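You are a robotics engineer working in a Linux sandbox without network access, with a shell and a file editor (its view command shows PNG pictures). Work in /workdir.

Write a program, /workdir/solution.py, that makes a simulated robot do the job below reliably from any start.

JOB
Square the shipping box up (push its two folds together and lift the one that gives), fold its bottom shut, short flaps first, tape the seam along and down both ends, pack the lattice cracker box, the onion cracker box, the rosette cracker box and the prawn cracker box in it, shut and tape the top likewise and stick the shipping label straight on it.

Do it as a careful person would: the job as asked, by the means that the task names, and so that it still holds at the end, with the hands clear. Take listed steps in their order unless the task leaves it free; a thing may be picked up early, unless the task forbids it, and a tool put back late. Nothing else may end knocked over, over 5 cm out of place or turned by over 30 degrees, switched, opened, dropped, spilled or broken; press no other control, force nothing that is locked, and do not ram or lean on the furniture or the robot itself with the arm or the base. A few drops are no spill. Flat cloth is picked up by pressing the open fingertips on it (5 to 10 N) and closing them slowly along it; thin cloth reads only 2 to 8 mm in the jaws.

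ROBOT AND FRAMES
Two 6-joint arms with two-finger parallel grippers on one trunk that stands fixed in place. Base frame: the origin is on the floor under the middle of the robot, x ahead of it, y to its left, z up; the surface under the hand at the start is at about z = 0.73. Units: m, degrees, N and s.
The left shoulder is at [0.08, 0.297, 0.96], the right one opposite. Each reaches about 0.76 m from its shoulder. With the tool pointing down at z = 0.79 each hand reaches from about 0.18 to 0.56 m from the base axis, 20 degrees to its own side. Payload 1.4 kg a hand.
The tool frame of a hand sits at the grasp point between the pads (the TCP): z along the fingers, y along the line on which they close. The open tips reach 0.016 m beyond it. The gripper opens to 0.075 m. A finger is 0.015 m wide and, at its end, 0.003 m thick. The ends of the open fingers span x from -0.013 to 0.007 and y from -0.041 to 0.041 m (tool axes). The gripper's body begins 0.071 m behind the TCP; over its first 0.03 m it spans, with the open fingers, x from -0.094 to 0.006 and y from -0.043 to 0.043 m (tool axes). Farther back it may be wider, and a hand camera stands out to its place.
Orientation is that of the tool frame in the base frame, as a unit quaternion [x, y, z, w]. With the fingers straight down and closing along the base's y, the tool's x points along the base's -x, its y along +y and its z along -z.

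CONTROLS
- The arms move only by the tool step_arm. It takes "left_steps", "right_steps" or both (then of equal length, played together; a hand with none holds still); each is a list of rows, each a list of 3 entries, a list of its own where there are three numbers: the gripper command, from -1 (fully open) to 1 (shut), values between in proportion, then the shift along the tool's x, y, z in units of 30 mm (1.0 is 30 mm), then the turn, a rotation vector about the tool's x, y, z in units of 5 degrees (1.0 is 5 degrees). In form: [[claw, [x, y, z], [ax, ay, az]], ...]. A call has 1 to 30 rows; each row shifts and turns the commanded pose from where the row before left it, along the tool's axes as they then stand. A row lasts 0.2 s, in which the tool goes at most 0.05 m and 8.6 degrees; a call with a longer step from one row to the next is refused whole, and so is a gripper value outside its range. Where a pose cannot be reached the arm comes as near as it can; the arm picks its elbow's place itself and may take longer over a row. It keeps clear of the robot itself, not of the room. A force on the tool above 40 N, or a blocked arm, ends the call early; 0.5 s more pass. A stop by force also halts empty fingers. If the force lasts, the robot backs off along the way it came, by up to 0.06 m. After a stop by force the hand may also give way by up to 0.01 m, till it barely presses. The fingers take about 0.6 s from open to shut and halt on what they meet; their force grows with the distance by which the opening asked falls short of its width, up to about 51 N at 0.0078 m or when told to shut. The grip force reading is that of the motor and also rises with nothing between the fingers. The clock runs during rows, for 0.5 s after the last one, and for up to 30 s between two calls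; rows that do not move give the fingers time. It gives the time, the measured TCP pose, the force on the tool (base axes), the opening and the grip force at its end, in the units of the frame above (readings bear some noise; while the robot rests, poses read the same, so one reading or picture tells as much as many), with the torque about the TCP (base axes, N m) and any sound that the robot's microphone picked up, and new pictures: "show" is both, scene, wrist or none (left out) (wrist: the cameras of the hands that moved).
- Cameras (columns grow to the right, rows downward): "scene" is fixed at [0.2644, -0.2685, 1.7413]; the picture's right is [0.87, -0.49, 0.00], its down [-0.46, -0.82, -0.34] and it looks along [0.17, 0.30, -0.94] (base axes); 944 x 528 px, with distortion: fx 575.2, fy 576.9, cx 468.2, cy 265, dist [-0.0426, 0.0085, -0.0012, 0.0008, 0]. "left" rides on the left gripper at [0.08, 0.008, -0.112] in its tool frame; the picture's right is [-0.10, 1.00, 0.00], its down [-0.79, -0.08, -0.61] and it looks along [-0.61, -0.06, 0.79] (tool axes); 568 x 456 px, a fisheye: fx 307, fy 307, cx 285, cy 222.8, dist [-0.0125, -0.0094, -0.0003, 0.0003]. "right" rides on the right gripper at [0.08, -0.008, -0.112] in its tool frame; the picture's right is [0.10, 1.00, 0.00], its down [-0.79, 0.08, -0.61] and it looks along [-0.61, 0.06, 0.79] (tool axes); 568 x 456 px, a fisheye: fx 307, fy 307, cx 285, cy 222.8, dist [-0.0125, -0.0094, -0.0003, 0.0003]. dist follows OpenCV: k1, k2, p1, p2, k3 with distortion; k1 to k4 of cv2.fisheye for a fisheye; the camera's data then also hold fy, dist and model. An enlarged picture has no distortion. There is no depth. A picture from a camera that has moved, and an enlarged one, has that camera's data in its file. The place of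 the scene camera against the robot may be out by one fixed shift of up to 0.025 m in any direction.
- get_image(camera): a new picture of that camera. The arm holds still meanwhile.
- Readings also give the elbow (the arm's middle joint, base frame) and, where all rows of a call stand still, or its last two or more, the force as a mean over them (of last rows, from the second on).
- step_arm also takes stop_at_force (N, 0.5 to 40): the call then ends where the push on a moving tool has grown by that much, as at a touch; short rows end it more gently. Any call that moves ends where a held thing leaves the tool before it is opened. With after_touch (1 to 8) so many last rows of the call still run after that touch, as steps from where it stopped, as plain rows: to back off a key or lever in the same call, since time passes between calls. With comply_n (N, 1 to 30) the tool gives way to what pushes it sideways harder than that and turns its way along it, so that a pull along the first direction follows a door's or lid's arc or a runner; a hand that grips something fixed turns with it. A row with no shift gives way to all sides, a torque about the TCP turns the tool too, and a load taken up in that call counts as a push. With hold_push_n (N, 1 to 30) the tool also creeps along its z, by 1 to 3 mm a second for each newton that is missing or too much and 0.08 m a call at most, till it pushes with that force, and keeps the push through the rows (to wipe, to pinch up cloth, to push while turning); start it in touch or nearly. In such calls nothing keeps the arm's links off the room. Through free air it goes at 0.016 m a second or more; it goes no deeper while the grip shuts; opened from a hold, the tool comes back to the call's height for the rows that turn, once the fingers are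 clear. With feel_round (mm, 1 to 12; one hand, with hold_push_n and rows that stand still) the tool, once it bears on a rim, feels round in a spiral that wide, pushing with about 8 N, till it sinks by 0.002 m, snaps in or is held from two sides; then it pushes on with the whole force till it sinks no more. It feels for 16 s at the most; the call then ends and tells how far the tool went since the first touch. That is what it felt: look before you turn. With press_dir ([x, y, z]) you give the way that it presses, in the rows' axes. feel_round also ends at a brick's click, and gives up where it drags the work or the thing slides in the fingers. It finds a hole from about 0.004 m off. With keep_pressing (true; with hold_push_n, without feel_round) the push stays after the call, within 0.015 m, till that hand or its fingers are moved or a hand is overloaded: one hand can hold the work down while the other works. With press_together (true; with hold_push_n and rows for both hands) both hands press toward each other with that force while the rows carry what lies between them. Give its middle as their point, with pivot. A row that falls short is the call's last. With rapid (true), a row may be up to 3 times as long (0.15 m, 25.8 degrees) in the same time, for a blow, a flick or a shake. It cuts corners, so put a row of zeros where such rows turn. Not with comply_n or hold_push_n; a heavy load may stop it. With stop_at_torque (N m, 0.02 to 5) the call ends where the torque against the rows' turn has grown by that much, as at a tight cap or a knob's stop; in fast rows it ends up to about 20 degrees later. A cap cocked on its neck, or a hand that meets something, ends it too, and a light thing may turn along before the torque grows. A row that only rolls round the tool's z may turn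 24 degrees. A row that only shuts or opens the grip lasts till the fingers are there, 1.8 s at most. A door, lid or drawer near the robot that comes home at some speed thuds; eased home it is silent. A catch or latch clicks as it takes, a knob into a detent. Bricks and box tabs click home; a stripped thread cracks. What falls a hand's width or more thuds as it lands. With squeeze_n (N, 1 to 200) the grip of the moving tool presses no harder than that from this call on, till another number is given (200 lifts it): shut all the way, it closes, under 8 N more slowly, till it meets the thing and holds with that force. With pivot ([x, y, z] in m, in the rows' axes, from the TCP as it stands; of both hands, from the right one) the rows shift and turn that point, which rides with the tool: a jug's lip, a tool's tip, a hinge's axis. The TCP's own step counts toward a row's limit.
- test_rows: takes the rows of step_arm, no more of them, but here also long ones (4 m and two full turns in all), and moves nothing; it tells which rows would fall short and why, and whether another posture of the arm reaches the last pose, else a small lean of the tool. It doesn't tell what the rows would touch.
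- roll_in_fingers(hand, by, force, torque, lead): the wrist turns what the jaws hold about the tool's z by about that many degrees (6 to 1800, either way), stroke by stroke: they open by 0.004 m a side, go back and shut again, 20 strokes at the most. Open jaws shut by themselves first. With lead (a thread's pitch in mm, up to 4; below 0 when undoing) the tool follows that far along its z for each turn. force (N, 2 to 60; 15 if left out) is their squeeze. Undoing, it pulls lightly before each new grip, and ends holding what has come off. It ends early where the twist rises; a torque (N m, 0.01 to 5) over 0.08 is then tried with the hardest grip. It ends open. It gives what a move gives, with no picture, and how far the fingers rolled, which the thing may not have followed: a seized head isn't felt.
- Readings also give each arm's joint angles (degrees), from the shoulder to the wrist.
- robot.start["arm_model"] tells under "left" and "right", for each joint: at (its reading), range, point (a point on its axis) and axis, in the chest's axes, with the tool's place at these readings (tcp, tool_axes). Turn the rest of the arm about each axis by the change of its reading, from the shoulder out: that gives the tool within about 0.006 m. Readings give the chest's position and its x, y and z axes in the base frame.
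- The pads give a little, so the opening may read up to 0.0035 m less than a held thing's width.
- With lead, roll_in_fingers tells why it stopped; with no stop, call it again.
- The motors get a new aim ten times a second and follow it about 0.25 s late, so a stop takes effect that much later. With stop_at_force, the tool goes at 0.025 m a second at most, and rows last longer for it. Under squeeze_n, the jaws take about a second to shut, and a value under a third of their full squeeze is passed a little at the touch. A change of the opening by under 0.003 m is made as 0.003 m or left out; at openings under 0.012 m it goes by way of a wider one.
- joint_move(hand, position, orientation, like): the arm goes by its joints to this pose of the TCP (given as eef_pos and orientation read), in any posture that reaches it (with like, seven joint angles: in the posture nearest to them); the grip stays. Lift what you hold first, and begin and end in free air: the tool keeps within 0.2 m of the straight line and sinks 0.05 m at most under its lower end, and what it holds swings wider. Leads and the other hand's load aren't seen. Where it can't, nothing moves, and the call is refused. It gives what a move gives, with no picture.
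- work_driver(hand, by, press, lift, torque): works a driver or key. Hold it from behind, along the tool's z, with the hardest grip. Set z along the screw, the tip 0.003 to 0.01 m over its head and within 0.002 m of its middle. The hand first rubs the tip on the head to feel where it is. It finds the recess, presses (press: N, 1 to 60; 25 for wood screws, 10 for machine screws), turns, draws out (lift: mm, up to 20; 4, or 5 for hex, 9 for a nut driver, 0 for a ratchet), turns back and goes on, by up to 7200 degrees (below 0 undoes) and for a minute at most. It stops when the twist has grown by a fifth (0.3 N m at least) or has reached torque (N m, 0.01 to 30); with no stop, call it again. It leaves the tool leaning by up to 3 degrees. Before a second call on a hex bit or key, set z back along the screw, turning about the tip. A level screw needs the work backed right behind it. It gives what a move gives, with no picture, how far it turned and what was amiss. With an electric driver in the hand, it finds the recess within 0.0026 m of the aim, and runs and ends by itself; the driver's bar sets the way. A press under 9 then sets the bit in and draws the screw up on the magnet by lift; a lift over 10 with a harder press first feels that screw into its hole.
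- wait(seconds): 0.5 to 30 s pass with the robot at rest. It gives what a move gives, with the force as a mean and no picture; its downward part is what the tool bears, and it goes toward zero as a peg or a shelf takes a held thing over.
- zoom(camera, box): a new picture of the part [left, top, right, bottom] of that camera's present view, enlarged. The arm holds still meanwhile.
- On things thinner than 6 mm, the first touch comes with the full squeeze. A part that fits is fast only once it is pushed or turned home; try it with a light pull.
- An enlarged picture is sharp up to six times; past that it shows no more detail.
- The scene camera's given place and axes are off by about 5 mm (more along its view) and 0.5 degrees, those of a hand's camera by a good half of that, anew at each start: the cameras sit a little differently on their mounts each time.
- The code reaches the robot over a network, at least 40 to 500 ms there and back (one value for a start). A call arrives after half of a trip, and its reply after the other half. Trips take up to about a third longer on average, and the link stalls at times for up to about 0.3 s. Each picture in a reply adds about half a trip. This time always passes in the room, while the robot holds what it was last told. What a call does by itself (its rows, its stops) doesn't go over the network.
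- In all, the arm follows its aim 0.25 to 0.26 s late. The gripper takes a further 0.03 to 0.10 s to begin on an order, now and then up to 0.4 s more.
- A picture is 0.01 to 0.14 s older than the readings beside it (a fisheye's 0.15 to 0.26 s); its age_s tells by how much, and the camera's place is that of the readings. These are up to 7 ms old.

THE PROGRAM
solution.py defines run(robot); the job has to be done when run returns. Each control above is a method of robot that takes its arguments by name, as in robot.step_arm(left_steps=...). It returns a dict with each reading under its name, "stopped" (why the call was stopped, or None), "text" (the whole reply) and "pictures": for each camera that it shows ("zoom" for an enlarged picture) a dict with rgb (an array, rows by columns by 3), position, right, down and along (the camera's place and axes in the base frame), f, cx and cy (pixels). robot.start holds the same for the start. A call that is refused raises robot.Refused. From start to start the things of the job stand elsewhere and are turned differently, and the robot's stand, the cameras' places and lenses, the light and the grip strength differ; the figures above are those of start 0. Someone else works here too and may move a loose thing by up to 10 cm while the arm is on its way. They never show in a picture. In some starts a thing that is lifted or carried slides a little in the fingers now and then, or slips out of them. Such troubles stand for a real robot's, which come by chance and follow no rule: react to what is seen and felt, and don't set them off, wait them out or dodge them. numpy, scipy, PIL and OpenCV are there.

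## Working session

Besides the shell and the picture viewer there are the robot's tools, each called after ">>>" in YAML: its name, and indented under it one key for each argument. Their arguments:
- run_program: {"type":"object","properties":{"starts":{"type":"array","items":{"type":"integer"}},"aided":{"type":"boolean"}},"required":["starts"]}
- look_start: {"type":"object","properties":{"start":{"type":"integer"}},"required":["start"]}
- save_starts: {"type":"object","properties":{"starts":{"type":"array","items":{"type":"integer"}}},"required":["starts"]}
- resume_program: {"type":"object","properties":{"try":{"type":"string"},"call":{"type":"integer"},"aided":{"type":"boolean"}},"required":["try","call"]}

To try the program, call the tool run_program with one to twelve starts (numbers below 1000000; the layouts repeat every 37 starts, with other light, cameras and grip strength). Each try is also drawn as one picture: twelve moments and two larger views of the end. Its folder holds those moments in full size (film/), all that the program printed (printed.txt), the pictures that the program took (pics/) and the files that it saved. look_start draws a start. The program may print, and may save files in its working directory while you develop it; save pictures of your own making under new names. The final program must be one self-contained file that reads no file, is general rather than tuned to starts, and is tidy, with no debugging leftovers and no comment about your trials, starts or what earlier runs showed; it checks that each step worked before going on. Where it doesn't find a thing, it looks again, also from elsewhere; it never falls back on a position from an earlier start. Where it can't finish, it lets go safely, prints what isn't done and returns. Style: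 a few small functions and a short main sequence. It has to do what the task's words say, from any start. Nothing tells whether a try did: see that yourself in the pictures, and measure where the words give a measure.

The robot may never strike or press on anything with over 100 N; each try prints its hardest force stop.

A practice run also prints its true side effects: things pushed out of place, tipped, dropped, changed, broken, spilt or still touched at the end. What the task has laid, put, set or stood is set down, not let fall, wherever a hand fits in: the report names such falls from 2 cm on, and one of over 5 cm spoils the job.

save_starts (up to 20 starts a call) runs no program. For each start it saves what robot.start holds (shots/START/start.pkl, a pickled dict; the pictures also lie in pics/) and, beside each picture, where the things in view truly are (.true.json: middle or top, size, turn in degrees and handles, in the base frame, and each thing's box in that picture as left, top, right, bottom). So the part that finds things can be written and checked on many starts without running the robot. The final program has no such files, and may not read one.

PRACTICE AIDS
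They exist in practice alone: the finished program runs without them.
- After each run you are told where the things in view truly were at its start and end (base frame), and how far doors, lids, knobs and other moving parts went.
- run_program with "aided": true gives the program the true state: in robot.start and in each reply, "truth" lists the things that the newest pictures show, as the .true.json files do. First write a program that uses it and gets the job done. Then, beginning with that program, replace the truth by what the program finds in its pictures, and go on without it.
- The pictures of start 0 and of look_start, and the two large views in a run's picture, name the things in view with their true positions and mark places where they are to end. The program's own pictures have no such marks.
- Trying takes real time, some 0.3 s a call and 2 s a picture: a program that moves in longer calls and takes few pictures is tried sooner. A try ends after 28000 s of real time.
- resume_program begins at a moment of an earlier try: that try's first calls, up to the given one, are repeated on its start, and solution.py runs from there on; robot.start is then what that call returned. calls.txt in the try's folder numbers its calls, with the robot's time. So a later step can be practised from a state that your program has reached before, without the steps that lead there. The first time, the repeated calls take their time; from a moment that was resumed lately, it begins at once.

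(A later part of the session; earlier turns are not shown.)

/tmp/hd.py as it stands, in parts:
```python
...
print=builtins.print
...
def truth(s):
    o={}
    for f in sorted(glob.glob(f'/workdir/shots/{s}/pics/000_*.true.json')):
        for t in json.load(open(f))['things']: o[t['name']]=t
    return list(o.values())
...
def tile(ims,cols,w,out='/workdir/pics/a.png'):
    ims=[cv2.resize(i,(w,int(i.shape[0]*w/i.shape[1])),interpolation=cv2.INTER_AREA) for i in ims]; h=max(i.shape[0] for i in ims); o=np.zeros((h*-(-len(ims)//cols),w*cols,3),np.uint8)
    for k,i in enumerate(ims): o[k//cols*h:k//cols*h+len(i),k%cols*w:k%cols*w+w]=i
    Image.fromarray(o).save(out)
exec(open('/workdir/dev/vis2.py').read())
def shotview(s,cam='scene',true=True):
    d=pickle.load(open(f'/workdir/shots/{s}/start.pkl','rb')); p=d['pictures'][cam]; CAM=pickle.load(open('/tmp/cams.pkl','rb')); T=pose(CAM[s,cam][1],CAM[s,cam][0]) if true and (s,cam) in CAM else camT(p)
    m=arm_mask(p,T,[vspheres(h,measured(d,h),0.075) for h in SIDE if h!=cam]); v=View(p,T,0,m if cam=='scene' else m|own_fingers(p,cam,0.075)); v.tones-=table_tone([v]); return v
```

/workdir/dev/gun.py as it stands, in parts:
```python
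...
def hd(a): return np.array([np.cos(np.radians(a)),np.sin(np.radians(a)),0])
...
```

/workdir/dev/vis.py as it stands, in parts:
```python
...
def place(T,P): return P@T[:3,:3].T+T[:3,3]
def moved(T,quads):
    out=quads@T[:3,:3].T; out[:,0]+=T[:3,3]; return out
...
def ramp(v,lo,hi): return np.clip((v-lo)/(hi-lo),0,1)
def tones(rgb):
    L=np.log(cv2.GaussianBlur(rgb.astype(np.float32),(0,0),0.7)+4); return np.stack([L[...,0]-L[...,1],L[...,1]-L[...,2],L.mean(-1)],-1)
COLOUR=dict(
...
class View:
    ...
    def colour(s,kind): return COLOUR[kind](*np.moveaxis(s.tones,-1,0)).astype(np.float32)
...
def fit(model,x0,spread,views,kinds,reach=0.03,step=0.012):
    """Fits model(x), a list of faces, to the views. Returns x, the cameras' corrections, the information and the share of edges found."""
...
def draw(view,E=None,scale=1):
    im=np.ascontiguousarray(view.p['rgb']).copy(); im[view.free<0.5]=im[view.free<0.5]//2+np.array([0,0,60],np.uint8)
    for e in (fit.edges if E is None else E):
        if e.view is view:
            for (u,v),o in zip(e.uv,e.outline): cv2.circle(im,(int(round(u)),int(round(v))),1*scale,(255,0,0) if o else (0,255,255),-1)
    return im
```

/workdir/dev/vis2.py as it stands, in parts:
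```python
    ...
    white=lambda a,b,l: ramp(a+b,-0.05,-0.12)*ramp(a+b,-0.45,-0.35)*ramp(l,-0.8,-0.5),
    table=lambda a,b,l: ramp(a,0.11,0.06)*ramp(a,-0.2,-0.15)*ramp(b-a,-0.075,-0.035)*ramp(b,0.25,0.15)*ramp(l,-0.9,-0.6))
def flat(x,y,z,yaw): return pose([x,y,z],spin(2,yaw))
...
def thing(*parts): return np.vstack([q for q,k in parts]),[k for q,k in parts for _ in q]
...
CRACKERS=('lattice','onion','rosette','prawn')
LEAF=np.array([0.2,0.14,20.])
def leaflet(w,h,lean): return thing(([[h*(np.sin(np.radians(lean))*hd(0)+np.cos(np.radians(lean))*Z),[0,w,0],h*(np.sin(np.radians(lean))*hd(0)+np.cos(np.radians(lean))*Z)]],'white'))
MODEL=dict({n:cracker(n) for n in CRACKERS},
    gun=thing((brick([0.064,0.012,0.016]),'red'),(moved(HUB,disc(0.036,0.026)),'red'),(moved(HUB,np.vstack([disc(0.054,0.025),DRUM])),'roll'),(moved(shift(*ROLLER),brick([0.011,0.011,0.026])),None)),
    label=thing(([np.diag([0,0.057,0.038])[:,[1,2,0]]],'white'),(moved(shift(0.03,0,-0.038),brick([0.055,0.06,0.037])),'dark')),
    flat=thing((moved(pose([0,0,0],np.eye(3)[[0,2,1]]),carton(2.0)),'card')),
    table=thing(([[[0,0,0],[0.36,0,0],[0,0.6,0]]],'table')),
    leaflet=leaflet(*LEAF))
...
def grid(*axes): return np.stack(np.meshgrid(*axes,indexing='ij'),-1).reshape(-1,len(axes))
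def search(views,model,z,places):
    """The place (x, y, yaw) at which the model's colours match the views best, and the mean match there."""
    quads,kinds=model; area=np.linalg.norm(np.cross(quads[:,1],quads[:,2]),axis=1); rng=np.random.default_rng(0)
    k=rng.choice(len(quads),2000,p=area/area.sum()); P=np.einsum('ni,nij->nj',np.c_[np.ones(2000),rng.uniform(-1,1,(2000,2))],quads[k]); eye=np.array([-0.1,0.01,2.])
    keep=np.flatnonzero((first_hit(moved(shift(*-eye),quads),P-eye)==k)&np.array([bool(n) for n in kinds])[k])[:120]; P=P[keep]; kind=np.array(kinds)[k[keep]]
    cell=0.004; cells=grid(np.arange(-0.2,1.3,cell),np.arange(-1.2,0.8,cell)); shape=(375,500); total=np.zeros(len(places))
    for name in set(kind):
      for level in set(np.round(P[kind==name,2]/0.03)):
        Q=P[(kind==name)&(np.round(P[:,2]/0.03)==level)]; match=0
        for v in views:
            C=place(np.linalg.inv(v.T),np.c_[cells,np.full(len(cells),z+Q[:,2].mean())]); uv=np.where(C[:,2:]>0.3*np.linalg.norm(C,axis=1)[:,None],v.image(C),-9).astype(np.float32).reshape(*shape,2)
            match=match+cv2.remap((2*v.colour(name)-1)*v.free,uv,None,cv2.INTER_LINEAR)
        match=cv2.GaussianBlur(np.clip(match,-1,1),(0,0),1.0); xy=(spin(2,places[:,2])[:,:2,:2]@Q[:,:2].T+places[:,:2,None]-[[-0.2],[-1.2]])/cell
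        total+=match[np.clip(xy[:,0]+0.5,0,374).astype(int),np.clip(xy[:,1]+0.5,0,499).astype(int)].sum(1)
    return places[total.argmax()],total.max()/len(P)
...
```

View /workdir/pics/a.png

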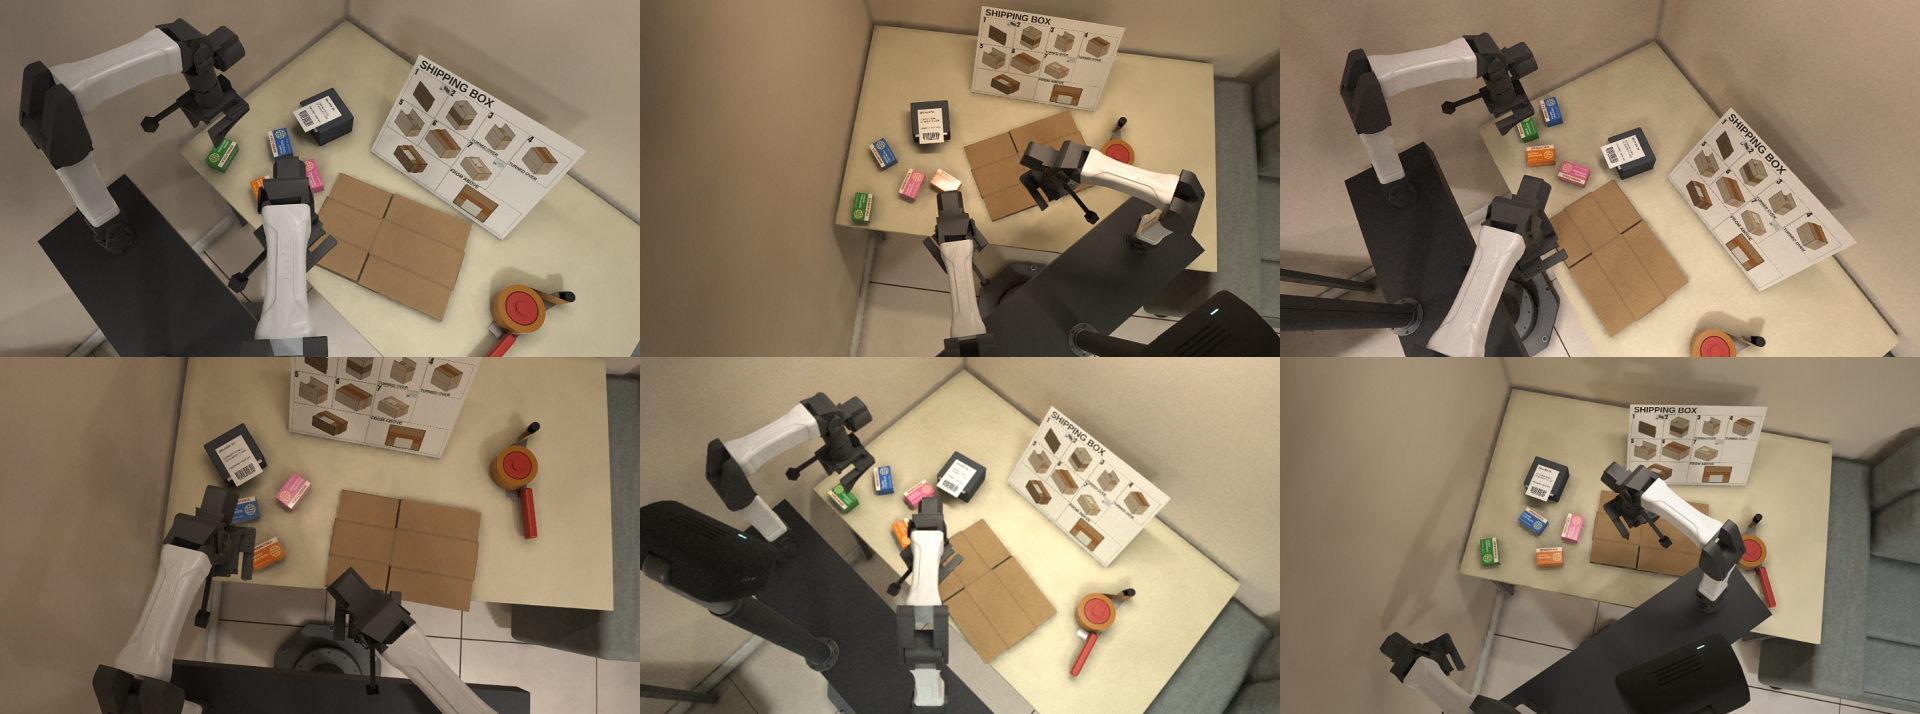

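```bash
cd /workdir; cat > /tmp/t2.py <<'E'
exec(open('/tmp/hd.py').read())
ims=[]
for s in(3,9,14,25,27,21,30,2):
    v=shotview(s); a,b,l=np.moveaxis(cv2.GaussianBlur(v.tones,(0,0),1.5),-1,0)
    ims.append((np.clip(np.stack([0.5+a*4,0.5+(b-a)*3,0.8+l*0.8],-1),0,1)*255).astype(np.uint8))
tile(ims,4,480)
for s in range(37):
    for t in truth(s):
        if t['name']=='leaflet': print(s,t)
E
python3 /tmp/t2.py
```

```text
21 {'name': 'leaflet', 'centre': [0.505, -0.571, 0.863], 'size': [0.42, 0.193, 0.265], 'yaw': -125.0, 'tilt': 0, 'foot_top_z': [0.73, 0.995], 'box': [510, 70, 720, 190]}
36 {'name': 'leaflet', 'centre': [0.548, -0.359, 0.863], 'size': [0.42, 0.193, 0.265], 'yaw': -146.0, 'tilt': 0, 'foot_top_z': [0.73, 0.995], 'box': [437, -11, 666, 129]}
```

View /workdir/pics/a.png

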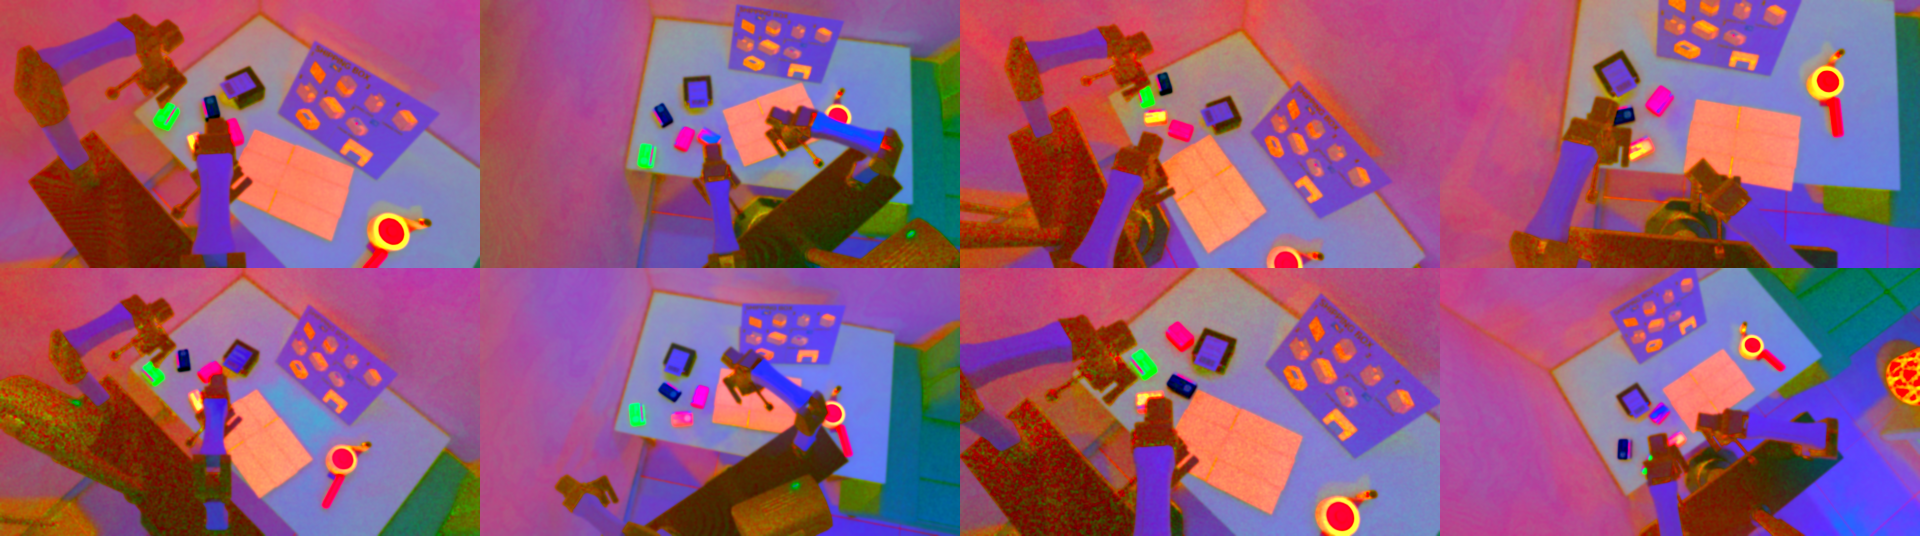

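```bash
cd /workdir; python3 - <<'E'
s=open('dev/vis2.py').read()
s=s.replace("def search(views,model,z,places):","def search(views,model,z,places,miss=1.0,n=120):").replace("[k])[:120]","[k])[:n]").replace("(2*v.colour(name)-1)*v.free","((1+miss)*v.colour(name)-miss)*v.free")
s=s.replace("LEAF=np.array([0.2,0.14,20.])","LEAF=np.array([0.21,0.149,27.])")
s=s.replace("    table=lambda","    paper=lambda a,b,l: ramp(b-a,-0.04,-0.07)*ramp(a,0.05,0.02)*ramp(a,-0.12,-0.08)*ramp(l,-0.8,-0.6),\n    table=lambda")
s=s.replace("+np.cos(np.radians(lean))*Z)]],'white'))","+np.cos(np.radians(lean))*Z)]],'paper'))")
s=s.replace("ramp(a,0.11,0.06)*ramp(a,-0.2,-0.15)","ramp(a,0.11,0.06)*ramp(a,-0.13,-0.09)")
open('dev/vis2.py','w').write(s)
E
cat > /tmp/c8.py <<'E'
exec(open('/tmp/hd.py').read()); import time
ims=[]; OUT={}
for s in range(37):
    v=shotview(s); t=time.time()
    x,m=search([v],MODEL['table'],0.73,grid(np.arange(0.3,0.85,0.02),np.arange(-0.55,0.1,0.02),np.arange(-60,20,4)),0.3,400)
    x,_,H,q=fit(lambda x:moved(flat(x[0],x[1],0.73,x[2]),np.array([[[0,0,0],[x[3],0,0],[0,x[4],0]]])),np.r_[x,0.36,0.6],[0.04,0.04,4,0.02,0.02],[v],['table'],reach=0.04,step=0.03); im=draw(v); E=fit.edges
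    F=flat(x[0],x[1],0.73,x[2]); G=grid(np.arange(-0.05,0.3,0.015),np.arange(-0.3,0.3,0.015),np.arange(-30,30,5)); G=np.c_[place(F,G*[1,1,0])[:,:2],G[:,2]+x[2]]
    y,m3=search([v],MODEL['leaflet'],0.73,G)
    y2,_,H,q3=fit(lambda x:moved(flat(x[0],x[1],0.73,x[2]),MODEL['leaflet'][0]),y,[0.04,0.04,10],[v],['paper'],reach=0.04,step=0.02)
    print(s,x.round(3),round(m,2),round(q,2),'| leaf',round(m3,2),y2.round(3),round(q3,2),'rel',place(np.linalg.inv(F),np.r_[y2[:2],0.73])[:2].round(3),round(y2[2]-x[2],1),'%.1fs'%(time.time()-t)); ims.append(draw(v,E+fit.edges,2)); OUT[s]=x,y2
tile(ims[:12],4,480); pickle.dump(OUT,open('/tmp/room.pkl','wb'))
E
python3 /tmp/c8.py
```

```text
0 [ 0.872 -0.111  0.333  0.339  0.596] 0.5 0.38 | leaf 0.35 [  0.864  -0.127 -12.271] 0.22 rel [-0.008 -0.016] -12.6 0.9s
1 [  0.75   -0.279 -27.817   0.339   0.594] 0.52 0.08 | leaf 0.32 [ 0.828 -0.157 -8.161] 0.47 rel [0.012 0.144] 19.7 0.6s
2 [  0.733  -0.229 -11.567   0.365   0.613] 0.56 0.15 | leaf 0.5 [ 0.81  -0.17  -0.662] 0.67 rel [0.064 0.074] 10.9 0.6s
3 [ 0.811 -0.083 17.617  0.365  0.594] 0.39 0.11 | leaf 0.51 [ 0.719 -0.13   5.803] 0.67 rel [-0.101 -0.017] -11.8 0.7s
4 [ 0.808 -0.188 16.574  0.353  0.612] 0.63 0.15 | leaf 0.37 [ 0.837 -0.015  0.403] 0.69 rel [0.077 0.158] -16.2 0.6s
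5 [ 0.851 -0.176 -0.189  0.371  0.606] 0.52 0.32 | leaf 0.47 [ 0.84  -0.15  -7.202] 0.68 rel [-0.011  0.025] -7.0 0.6s
6 [  0.497  -0.499 -52.099   0.345   0.601] 0.37 0.35 | leaf 0.59 [  0.409  -0.537 -45.357] 0.58 rel [-0.025 -0.093] 6.7 0.6s
7 [  0.674  -0.022 -18.9     0.332   0.593] 0.43 0.17 | leaf 0.49 [ 0.7   -0.017  2.741] 0.68 rel [0.024 0.014] 21.6 0.9s
8 [  0.763  -0.176 -25.233   0.359   0.599] 0.46 0.25 | leaf 0.21 [ 0.782 -0.147 -2.958] 0.64 rel [0.005 0.034] 22.3 0.7s
9 [  0.618  -0.434 -44.975   0.355   0.602] 0.51 0.44 | leaf 0.44 [  0.614  -0.403 -47.531] 0.67 rel [-0.025  0.019] -2.6 1.0s
10 [ 0.833 -0.172 -0.551  0.348  0.605] 0.42 0.38 | leaf 0.17 [ 0.78  -0.221 -7.317] 0.27 rel [-0.053 -0.049] -6.8 1.0s
11 [ 0.846 -0.165 -0.446  0.353  0.605] 0.51 0.43 | leaf 0.29 [  0.786  -0.025 -34.409] 0.2 rel [-0.061  0.14 ] -34.0 0.6s
12 [ 0.837 -0.131 -8.915  0.34   0.59 ] 0.35 0.19 | leaf 0.46 [ 0.731 -0.182  3.73 ] 0.68 rel [-0.097 -0.067] 12.6 0.6s
13 [ 0.875 -0.178 -4.893  0.37   0.598] 0.67 0.15 | leaf -0.11 [ 0.809 -0.17  -0.273] 0.68 rel [-0.066  0.002] 4.6 1.0s
14 [ 0.671 -0.121  0.125  0.363  0.605] 0.42 0.76 | leaf 0.49 [ 0.771 -0.202  3.289] 0.71 rel [ 0.099 -0.082] 3.2 0.6s
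15 [ 0.726 -0.075  0.381  0.307  0.606] 0.52 0.5 | leaf 0.42 [ 0.779 -0.173 -0.58 ] 0.7 rel [ 0.053 -0.099] -1.0 0.7s
16 [ 0.88  -0.215 -8.818  0.341  0.599] 0.55 0.11 | leaf -0.3 [ 0.798 -0.3   11.441] 0.13 rel [-0.068 -0.097] 20.3 0.9s
17 [  0.826  -0.245 -19.042   0.352   0.612] 0.58 0.22 | leaf 0.41 [ 0.845 -0.171 -4.632] 0.38 rel [-0.007  0.076] 14.4 0.7s
18 [  0.591  -0.42  -25.731   0.353   0.605] 0.45 0.09 | leaf 0.46 [  0.66   -0.338 -38.894] 0.8 rel [0.027 0.104] -13.2 0.6s
19 [ 0.855 -0.087  8.968  0.333  0.611] 0.51 0.39 | leaf 0.14 [  0.764   0.087 -27.332] 0.19 rel [-0.063  0.186] -36.3 0.7s
20 [ 0.843 -0.171 -0.089  0.344  0.604] 0.6 0.43 | leaf 0.45 [ 0.758 -0.17  -0.221] 0.7 rel [-0.086  0.001] -0.1 0.6s
21 [ 0.861 -0.019 11.043  0.348  0.593] 0.58 0.08 | leaf -0.02 [ 1.143  0.085 34.053] 0.04 rel [0.297 0.048] 23.0 0.7s
22 [  0.783  -0.53  -26.948   0.376   0.608] 0.6 0.14 | leaf 0.26 [  0.771  -0.502 -46.336] 0.34 rel [-0.024  0.02 ] -19.4 0.9s
23 [  0.631  -0.477 -50.691   0.36    0.601] 0.55 0.09 | leaf 0.32 [  0.608  -0.628 -49.72 ] 0.33 rel [ 0.102 -0.114] 1.0 0.8s
24 [0.62  0.119 0.078 0.364 0.607] 0.36 0.41 | leaf 0.6 [  0.919  -0.178 -19.529] 0.16 rel [ 0.299 -0.298] -19.6 0.6s
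25 [ 0.719 -0.362  0.244  0.358  0.597] 0.5 0.44 | leaf 0.2 [ 0.829 -0.153 29.313] 0.17 rel [0.111 0.209] 29.1 0.8s
26 [ 0.622 -0.127  0.159  0.363  0.601] 0.5 0.42 | leaf 0.45 [ 0.759 -0.169  0.027] 0.69 rel [ 0.137 -0.042] -0.1 0.7s
27 [  0.707  -0.192 -16.545   0.363   0.61 ] 0.52 0.18 | leaf 0.53 [ 0.733 -0.171 -0.534] 0.65 rel [0.019 0.028] 16.0 0.7s
28 [ 0.802 -0.248 15.691  0.333  0.598] 0.46 0.07 | leaf -0.18 [ 1.02   0.119 40.044] 0.0 rel [0.31  0.294] 24.4 0.9s
29 [ 0.819 -0.168  0.169  0.34   0.602] 0.53 0.36 | leaf 0.37 [ 0.878 -0.167 -0.358] 0.75 rel [0.059 0.001] -0.5 0.6s
30 [  0.706  -0.124 -14.489   0.378   0.596] 0.41 0.3 | leaf 0.46 [ 0.77  -0.201 -8.145] 0.68 rel [ 0.082 -0.059] 6.3 0.7s
31 [ 0.597 -0.427 -9.9    0.35   0.591] 0.2 0.21 | leaf 0.6 [  0.603  -0.57  -35.836] 0.3 rel [ 0.03 -0.14] -25.9 0.8s
32 [  0.879  -0.218 -25.576   0.365   0.607] 0.53 0.09 | leaf 0.22 [  0.891  -0.134 -29.576] 0.23 rel [-0.026  0.081] -4.0 0.6s
33 [ 0.785 -0.251 12.857  0.359  0.582] 0.48 0.09 | leaf 0.48 [ 0.792 -0.048  5.193] 0.7 rel [0.052 0.196] -7.7 0.8s
34 [ 0.89   0.001 11.542  0.338  0.583] 0.67 0.12 | leaf -0.3 [ 1.18   0.01  38.087] 0.0 rel [ 0.286 -0.049] 26.5 1.0s
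35 [  0.854   0.008 -13.447   0.35    0.6  ] 0.49 0.04 | leaf 0.39 [ 0.758 -0.153  4.807] 0.7 rel [-0.055 -0.179] 18.3 0.6s
36 [  0.75    0.017 -44.738   0.361   0.596] 0.4 0.57 | leaf 0.04 [  0.728  -0.343 -75.354] 0.24 rel [ 0.238 -0.272] -30.6 0.7s
```

```bash
cd /workdir; cat > /tmp/t2.py <<'E'
exec(open('/tmp/hd.py').read())
ims=[]
for s in(0,1,13,21,25,28,34,36):
    v=shotview(s); a,b,l=np.moveaxis(cv2.GaussianBlur(v.tones,(0,0),1.5),-1,0)
    ims.append((np.clip(np.stack([v.colour('table'),0.5+(b-a)*6,v.colour('paper')],-1),0,1)*255).astype(np.uint8))
tile(ims,4,480)
E
python3 /tmp/t2.py
```

```text
(no output)
```

View /workdir/pics/a.png

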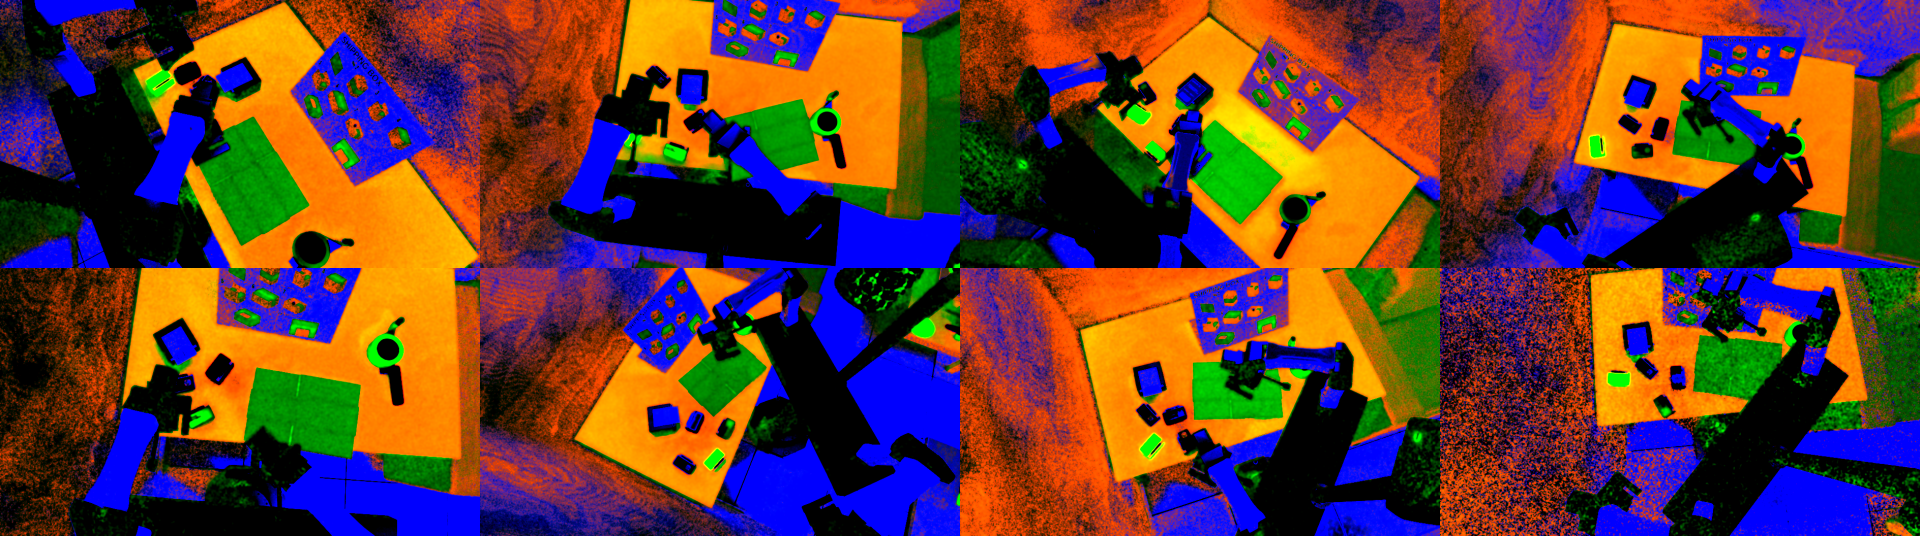

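```bash
cd /workdir; sed -i 's/ramp(b-a,-0.075,-0.035)/ramp(b-a,-0.035,-0.01)/' dev/vis2.py; sed -i 's/(0,0),0.7)+4)/(0,0),1.1)+4)/' dev/vis.py; python3 /tmp/c8.py | cut -c1-130
```

```text
0 [ 0.571 -0.124 -0.045  0.364  0.606] 0.39 0.72 | leaf 0.51 [ 0.709 -0.121 -0.194] 0.65 rel [0.138 0.003] -0.1 1.0s
1 [  0.748  -0.223 -25.617   0.354   0.618] 0.44 0.12 | leaf 0.33 [  0.833  -0.11  -35.78 ] 0.31 rel [0.028 0.139] -10.2 0.7s
2 [ 0.671 -0.178 -0.314  0.365  0.61 ] 0.5 0.8 | leaf 0.54 [ 0.811 -0.17  -0.7  ] 0.67 rel [0.139 0.009] -0.4 0.7s
3 [ 0.671 -0.125  0.453  0.362  0.603] 0.33 0.68 | leaf 0.55 [ 0.72  -0.13   5.795] 0.67 rel [ 0.049 -0.006] 5.3 0.9s
4 [ 0.742 -0.121  0.012  0.364  0.605] 0.52 0.36 | leaf 0.42 [ 0.837 -0.015  0.475] 0.64 rel [0.095 0.106] 0.5 0.7s
5 [ 0.722 -0.172 -0.104  0.361  0.603] 0.46 0.71 | leaf 0.49 [ 0.841 -0.15  -7.347] 0.66 rel [0.119 0.022] -7.2 0.7s
6 [  0.379  -0.407 -44.893   0.33    0.602] 0.23 0.58 | leaf 0.66 [  0.517  -0.653 -49.288] 0.24 rel [ 0.271 -0.077] -4.4 1.0s
7 [ 0.571 -0.068  0.306  0.359  0.6  ] 0.33 0.69 | leaf 0.52 [ 0.701 -0.017  2.607] 0.67 rel [0.13  0.051] 2.3 0.7s
8 [ 0.673 -0.156  0.348  0.363  0.589] 0.34 0.64 | leaf 0.24 [ 0.796 -0.15  -2.276] 0.59 rel [0.123 0.005] -2.6 0.7s
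9 [  0.495  -0.311 -44.894   0.362   0.603] 0.43 0.72 | leaf 0.49 [  0.614  -0.404 -47.472] 0.64 rel [0.151 0.019] -2.6 0.9s
10 [ 0.57  -0.174  0.209  0.361  0.604] 0.31 0.61 | leaf 0.53 [ 0.616 -0.266 -4.574] 0.67 rel [ 0.045 -0.093] -4.8 0.8s
11 [ 0.712 -0.207  9.694  0.366  0.597] 0.35 0.2 | leaf 0.5 [ 0.719 -0.143 -0.912] 0.68 rel [0.018 0.062] -10.6 0.8s
12 [ 0.619 -0.119  0.303  0.359  0.598] 0.3 0.61 | leaf 0.52 [ 0.731 -0.182  3.797] 0.68 rel [ 0.111 -0.064] 3.5 0.9s
13 [ 0.776 -0.169  0.176  0.331  0.605] 0.49 0.37 | leaf -0.18 [ 0.81  -0.17  -0.369] 0.68 rel [ 0.034 -0.001] -0.5 0.8s
14 [ 0.672 -0.121  0.191  0.362  0.604] 0.36 0.72 | leaf 0.52 [ 0.771 -0.202  3.297] 0.68 rel [ 0.099 -0.082] 3.1 0.9s
15 [ 0.745 -0.075  0.077  0.338  0.606] 0.45 0.36 | leaf 0.49 [ 0.78  -0.173 -0.575] 0.64 rel [ 0.035 -0.098] -0.7 1.3s
16 [ 0.632 -0.114 -9.053  0.37   0.603] 0.36 0.21 | leaf 0.47 [ 0.621 -0.145 10.363] 0.69 rel [-0.005 -0.032] 19.4 0.7s
17 [ 0.671 -0.17  -0.134  0.363  0.603] 0.46 0.79 | leaf 0.44 [ 0.81  -0.168 -0.131] 0.71 rel [0.14  0.002] 0.0 0.7s
18 [  0.494  -0.309 -45.275   0.361   0.601] 0.35 0.71 | leaf 0.47 [  0.661  -0.338 -38.857] 0.85 rel [0.138 0.098] 6.4 0.8s
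19 [ 0.571 -0.155  0.008  0.359  0.589] 0.31 0.65 | leaf 0.52 [ 0.673 -0.061  2.891] 0.66 rel [0.102 0.094] 2.9 0.7s
20 [ 0.648 -0.158 -4.316  0.37   0.597] 0.45 0.4 | leaf 0.47 [ 0.758 -0.169 -0.308] 0.65 rel [ 0.11  -0.003] 4.0 0.6s
21 [  0.426  -0.381 -45.029   0.363   0.604] 0.45 0.74 | leaf 0.55 [  0.439  -0.519 -37.188] 0.74 rel [ 0.107 -0.089] 7.8 0.9s
22 [  0.496  -0.31  -45.05    0.365   0.605] 0.36 0.69 | leaf 0.41 [  0.64   -0.4   -46.261] 0.74 rel [0.165 0.038] -1.2 0.7s
23 [  0.427  -0.381 -45.012   0.362   0.602] 0.42 0.73 | leaf 0.33 [  0.607  -0.629 -49.374] 0.28 rel [ 0.303 -0.048] -4.4 0.6s
24 [ 0.62  -0.101  0.004  0.362  0.587] 0.25 0.63 | leaf 0.7 [  0.883  -0.205 -18.533] 0.17 rel [ 0.264 -0.104] -18.5 1.0s
25 [ 0.724 -0.122  0.064  0.364  0.604] 0.43 0.86 | leaf 0.3 [ 0.766 -0.037 -5.705] 0.86 rel [0.042 0.085] -5.8 0.8s
26 [ 0.623 -0.171  0.168  0.363  0.606] 0.44 0.66 | leaf 0.45 [ 0.759 -0.169  0.033] 0.7 rel [0.137 0.001] -0.1 0.8s
27 [ 0.622 -0.121  0.389  0.363  0.602] 0.43 0.78 | leaf 0.55 [ 0.733 -0.171 -0.601] 0.65 rel [ 0.111 -0.05 ] -1.0 0.9s
28 [  0.495  -0.38  -45.201   0.36    0.601] 0.33 0.69 | leaf 0.56 [  0.508  -0.515 -54.272] 0.63 rel [ 0.105 -0.086] -9.1 0.8s
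29 [ 0.815 -0.169 -0.355  0.338  0.6  ] 0.44 0.36 | leaf 0.45 [ 0.878 -0.167 -0.253] 0.71 rel [0.064 0.003] 0.1 0.7s
30 [ 0.687 -0.116 -0.24   0.379  0.598] 0.35 0.39 | leaf 0.48 [ 0.77  -0.201 -8.04 ] 0.66 rel [ 0.084 -0.085] -7.8 0.8s
31 [  0.46   -0.21  -44.66    0.364   0.6  ] 0.12 0.35 | leaf 0.75 [  0.568  -0.469 -67.946] 0.16 rel [ 0.26  -0.108] -23.3 0.6s
32 [ 0.621 -0.12   0.023  0.362  0.604] 0.42 0.66 | leaf 0.39 [ 0.758 -0.12  -0.262] 0.64 rel [0.137 0.001] -0.3 0.7s
33 [ 0.715 -0.119  0.005  0.317  0.602] 0.4 0.58 | leaf 0.47 [ 0.793 -0.048  5.131] 0.67 rel [0.078 0.071] 5.1 0.9s
34 [  0.614  -0.505 -45.166   0.338   0.608] 0.45 0.36 | leaf 0.23 [  0.477  -0.524 -41.692] 0.61 rel [-0.083 -0.11 ] 3.5 0.6s
35 [ 0.62  -0.149  0.012  0.361  0.585] 0.28 0.68 | leaf 0.38 [ 0.759 -0.153  4.75 ] 0.66 rel [ 0.139 -0.003] 4.7 0.6s
36 [  0.422  -0.312 -45.002   0.361   0.605] 0.27 0.82 | leaf 0.16 [  0.545  -0.495 -41.175] 0.47 rel [ 0.216 -0.043] 3.8 0.8s
```

```bash
cd /workdir; cat >> dev/vis2.py <<'E'
COLOUR['beyond']=lambda a,b,l: 1-COLOUR['table'](a,b,l)
def rim(x,y,w): return np.array([[[s*x,0,0],[w,0,0],[0,y,0]] for s in(1,-1)]+[[[0,s*y,0],[x,0,0],[0,w,0]] for s in(1,-1)])
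RIM=thing((rim(0.33,0.57,0.03),'table'),(rim(0.39,0.63,0.03),'beyond'))
E
sed -i "s/search(\[v\],MODEL\['table'\],0.73,grid(np.arange(0.3,0.85,0.02),np.arange(-0.55,0.1,0.02),np.arange(-60,20,4)),0.3,400)/search([v],RIM,0.73,grid(np.arange(0.3,0.85,0.02),np.arange(-0.55,0.1,0.02),np.arange(-60,20,3)),1,400)/; s/np.r_\[x,0.36,0.6\],\[0.04,0.04,4,0.02,0.02\]/np.r_[x,0.362,0.603],[0.04,0.04,4,0.002,0.002]/; s/np.arange(-0.05,0.3,0.015),np.arange(-0.3,0.3,0.015),np.arange(-30,30,5)/np.arange(-0.05,0.19,0.015),np.arange(-0.3,0.3,0.015),np.arange(-25,26,5)/; s/MODEL\['leaflet'\],0.73,G)/MODEL['leaflet'],0.73,G,0.6)/" /tmp/c8.py; python3 /tmp/c8.py | awk '{print}' | sed 's/0.36[0-9] *0.60[0-9]//' | cut -c1-120
```

```text
0 [ 0.571 -0.122 -0.047  ] 0.34 0.72 | leaf 0.61 [ 0.709 -0.121 -0.195] 0.65 rel [0.138 0.001] -0.1 0.9s
1 [ 0.574 -0.124 -0.187  ] 0.45 0.72 | leaf 0.5 [ 0.682 -0.108 -4.192] 0.83 rel [0.108 0.016] -4.0 0.7s
2 [ 0.671 -0.177 -0.354  ] 0.56 0.8 | leaf 0.62 [ 0.811 -0.17  -0.695] 0.66 rel [0.14  0.008] -0.3 0.7s
3 [ 0.671 -0.124  0.447  ] 0.35 0.68 | leaf 0.65 [ 0.72  -0.13   5.795] 0.67 rel [ 0.049 -0.006] 5.3 1.2s
4 [ 0.671 -0.121  0.053  ] 0.41 0.76 | leaf 0.48 [ 0.837 -0.015  0.477] 0.64 rel [0.166 0.106] 0.4 0.9s
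5 [ 0.722 -0.172 -0.089  ] 0.5 0.71 | leaf 0.59 [ 0.841 -0.15  -7.347] 0.66 rel [0.119 0.022] -7.3 1.0s
6 [  0.356  -0.384 -44.837   ] 0.46 0.61 | leaf 0.66 [  0.409  -0.537 -45.351] 0.56 rel [ 0.146 -0.071] -0.5 0.6s
7 [ 0.57  -0.071  0.262  0.359  0.603] 0.28 0.69 | leaf 0.6 [ 0.701 -0.017  2.59 ] 0.67 rel [0.131 0.054] 2.3 0.7s
8 [ 0.673 -0.171  0.355  ] 0.29 0.66 | leaf 0.39 [ 0.796 -0.15  -2.292] 0.59 rel [0.123 0.02 ] -2.6 1.0s
9 [  0.495  -0.311 -44.898   ] 0.65 0.72 | leaf 0.57 [  0.614  -0.404 -47.427] 0.64 rel [0.151 0.019] -2.5 0.7s
10 [ 0.57  -0.172  0.211  ] 0.31 0.61 | leaf 0.62 [ 0.616 -0.266 -4.573] 0.67 rel [ 0.045 -0.094] -4.8 0.7s
11 [ 0.621 -0.166  0.084  ] 0.42 0.74 | leaf 0.63 [ 0.719 -0.143 -0.913] 0.68 rel [0.097 0.023] -1.0 0.9s
12 [ 0.619 -0.124  0.24   0.36   0.603] 0.29 0.61 | leaf 0.62 [ 0.731 -0.182  3.782] 0.68 rel [ 0.112 -0.058] 3.5 0.7s
13 [ 0.671 -0.169 -0.067  ] 0.4 0.77 | leaf 0.06 [ 0.81  -0.17  -0.371] 0.68 rel [ 0.14 -0.  ] -0.3 0.7s
14 [ 0.672 -0.121  0.187  ] 0.39 0.72 | leaf 0.61 [ 0.771 -0.202  3.302] 0.68 rel [ 0.099 -0.082] 3.1 1.0s
15 [ 0.669 -0.075  0.03   ] 0.55 0.76 | leaf 0.6 [ 0.78  -0.173 -0.568] 0.64 rel [ 0.11  -0.098] -0.6 0.7s
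16 [ 0.574 -0.12   0.346  ] 0.37 0.82 | leaf 0.59 [ 0.621 -0.145 10.393] 0.67 rel [ 0.047 -0.025] 10.0 0.7s
17 [ 0.67  -0.17  -0.14   ] 0.66 0.79 | leaf 0.54 [ 0.81  -0.168 -0.128] 0.72 rel [0.14  0.002] 0.0 0.8s
18 [  0.494  -0.309 -45.283   ] 0.63 0.71 | leaf 0.54 [  0.661  -0.338 -38.846] 0.85 rel [0.138 0.098] 6.4 0.6s
19 [ 0.571 -0.17  -0.014  0.36   0.603] 0.31 0.67 | leaf 0.62 [ 0.673 -0.061  2.89 ] 0.66 rel [0.102 0.109] 2.9 0.7s
20 [ 0.621 -0.172  0.002  ] 0.46 0.79 | leaf 0.58 [ 0.758 -0.169 -0.312] 0.65 rel [0.137 0.002] -0.3 0.8s
21 [  0.426  -0.381 -45.028   ] 0.64 0.74 | leaf 0.63 [  0.439  -0.519 -37.188] 0.75 rel [ 0.107 -0.089] 7.8 0.7s
22 [  0.496  -0.31  -45.025   ] 0.65 0.69 | leaf 0.46 [  0.64   -0.4   -46.265] 0.74 rel [0.165 0.038] -1.2 0.8s
23 [  0.427  -0.381 -45.013   ] 0.61 0.73 | leaf 0.46 [  0.525  -0.479 -45.069] 0.58 rel [0.139 0.   ] -0.1 0.7s
24 [ 0.62  -0.117  0.008  ] 0.37 0.65 | leaf 0.67 [ 0.715 -0.249 15.667] 0.63 rel [ 0.096 -0.131] 15.7 1.1s
25 [ 0.722 -0.122  0.077  ] 0.42 0.85 | leaf 0.42 [ 0.766 -0.037 -5.704] 0.86 rel [0.044 0.085] -5.8 1.0s
26 [ 0.623 -0.171  0.205  ] 0.26 0.66 | leaf 0.56 [ 0.759 -0.169  0.033] 0.7 rel [0.137 0.001] -0.2 1.0s
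27 [ 0.622 -0.121  0.391  ] 0.48 0.78 | leaf 0.64 [ 0.733 -0.171 -0.601] 0.65 rel [ 0.111 -0.05 ] -1.0 1.0s
28 [  0.494  -0.381 -45.193   0.36    0.602] 0.59 0.71 | leaf 0.65 [  0.508  -0.515 -54.272] 0.63 rel [ 0.105 -0.085] -9
29 [ 0.72  -0.169  0.211  ] 0.3 0.69 | leaf 0.52 [ 0.878 -0.167 -0.255] 0.73 rel [0.158 0.001] -0.5 0.7s
30 [ 0.671 -0.121  0.194  ] 0.29 0.61 | leaf 0.6 [ 0.77  -0.201 -8.038] 0.66 rel [ 0.099 -0.081] -8.2 0.9s
31 [  0.75    0.083 -44.988   ] 0.29 0.2 | leaf 0.23 [  0.622  -0.259 -46.631] 0.3 rel [ 0.152 -0.333] -1.6 1.1s
32 [ 0.621 -0.12   0.012  ] 0.31 0.66 | leaf 0.51 [ 0.758 -0.12  -0.265] 0.66 rel [0.137 0.   ] -0.3 0.7s
33 [ 0.671 -0.119  0.011  ] 0.37 0.71 | leaf 0.58 [ 0.793 -0.048  5.131] 0.67 rel [0.121 0.071] 5.1 0.7s
34 [  0.494  -0.384 -44.847   ] 0.45 0.69 | leaf 0.38 [  0.477  -0.524 -41.693] 0.61 rel [ 0.086 -0.112] 3.2 0.7s
35 [ 0.62  -0.167 -0.002  ] 0.26 0.66 | leaf 0.5 [ 0.759 -0.153  4.746] 0.66 rel [0.139 0.014] 4.7 0.8s
36 [  0.423  -0.312 -44.998   ] 0.45 0.82 | leaf 0.18 [  0.545  -0.495 -41.174] 0.47 rel [ 0.216 -0.043] 3.8 0.7s
```

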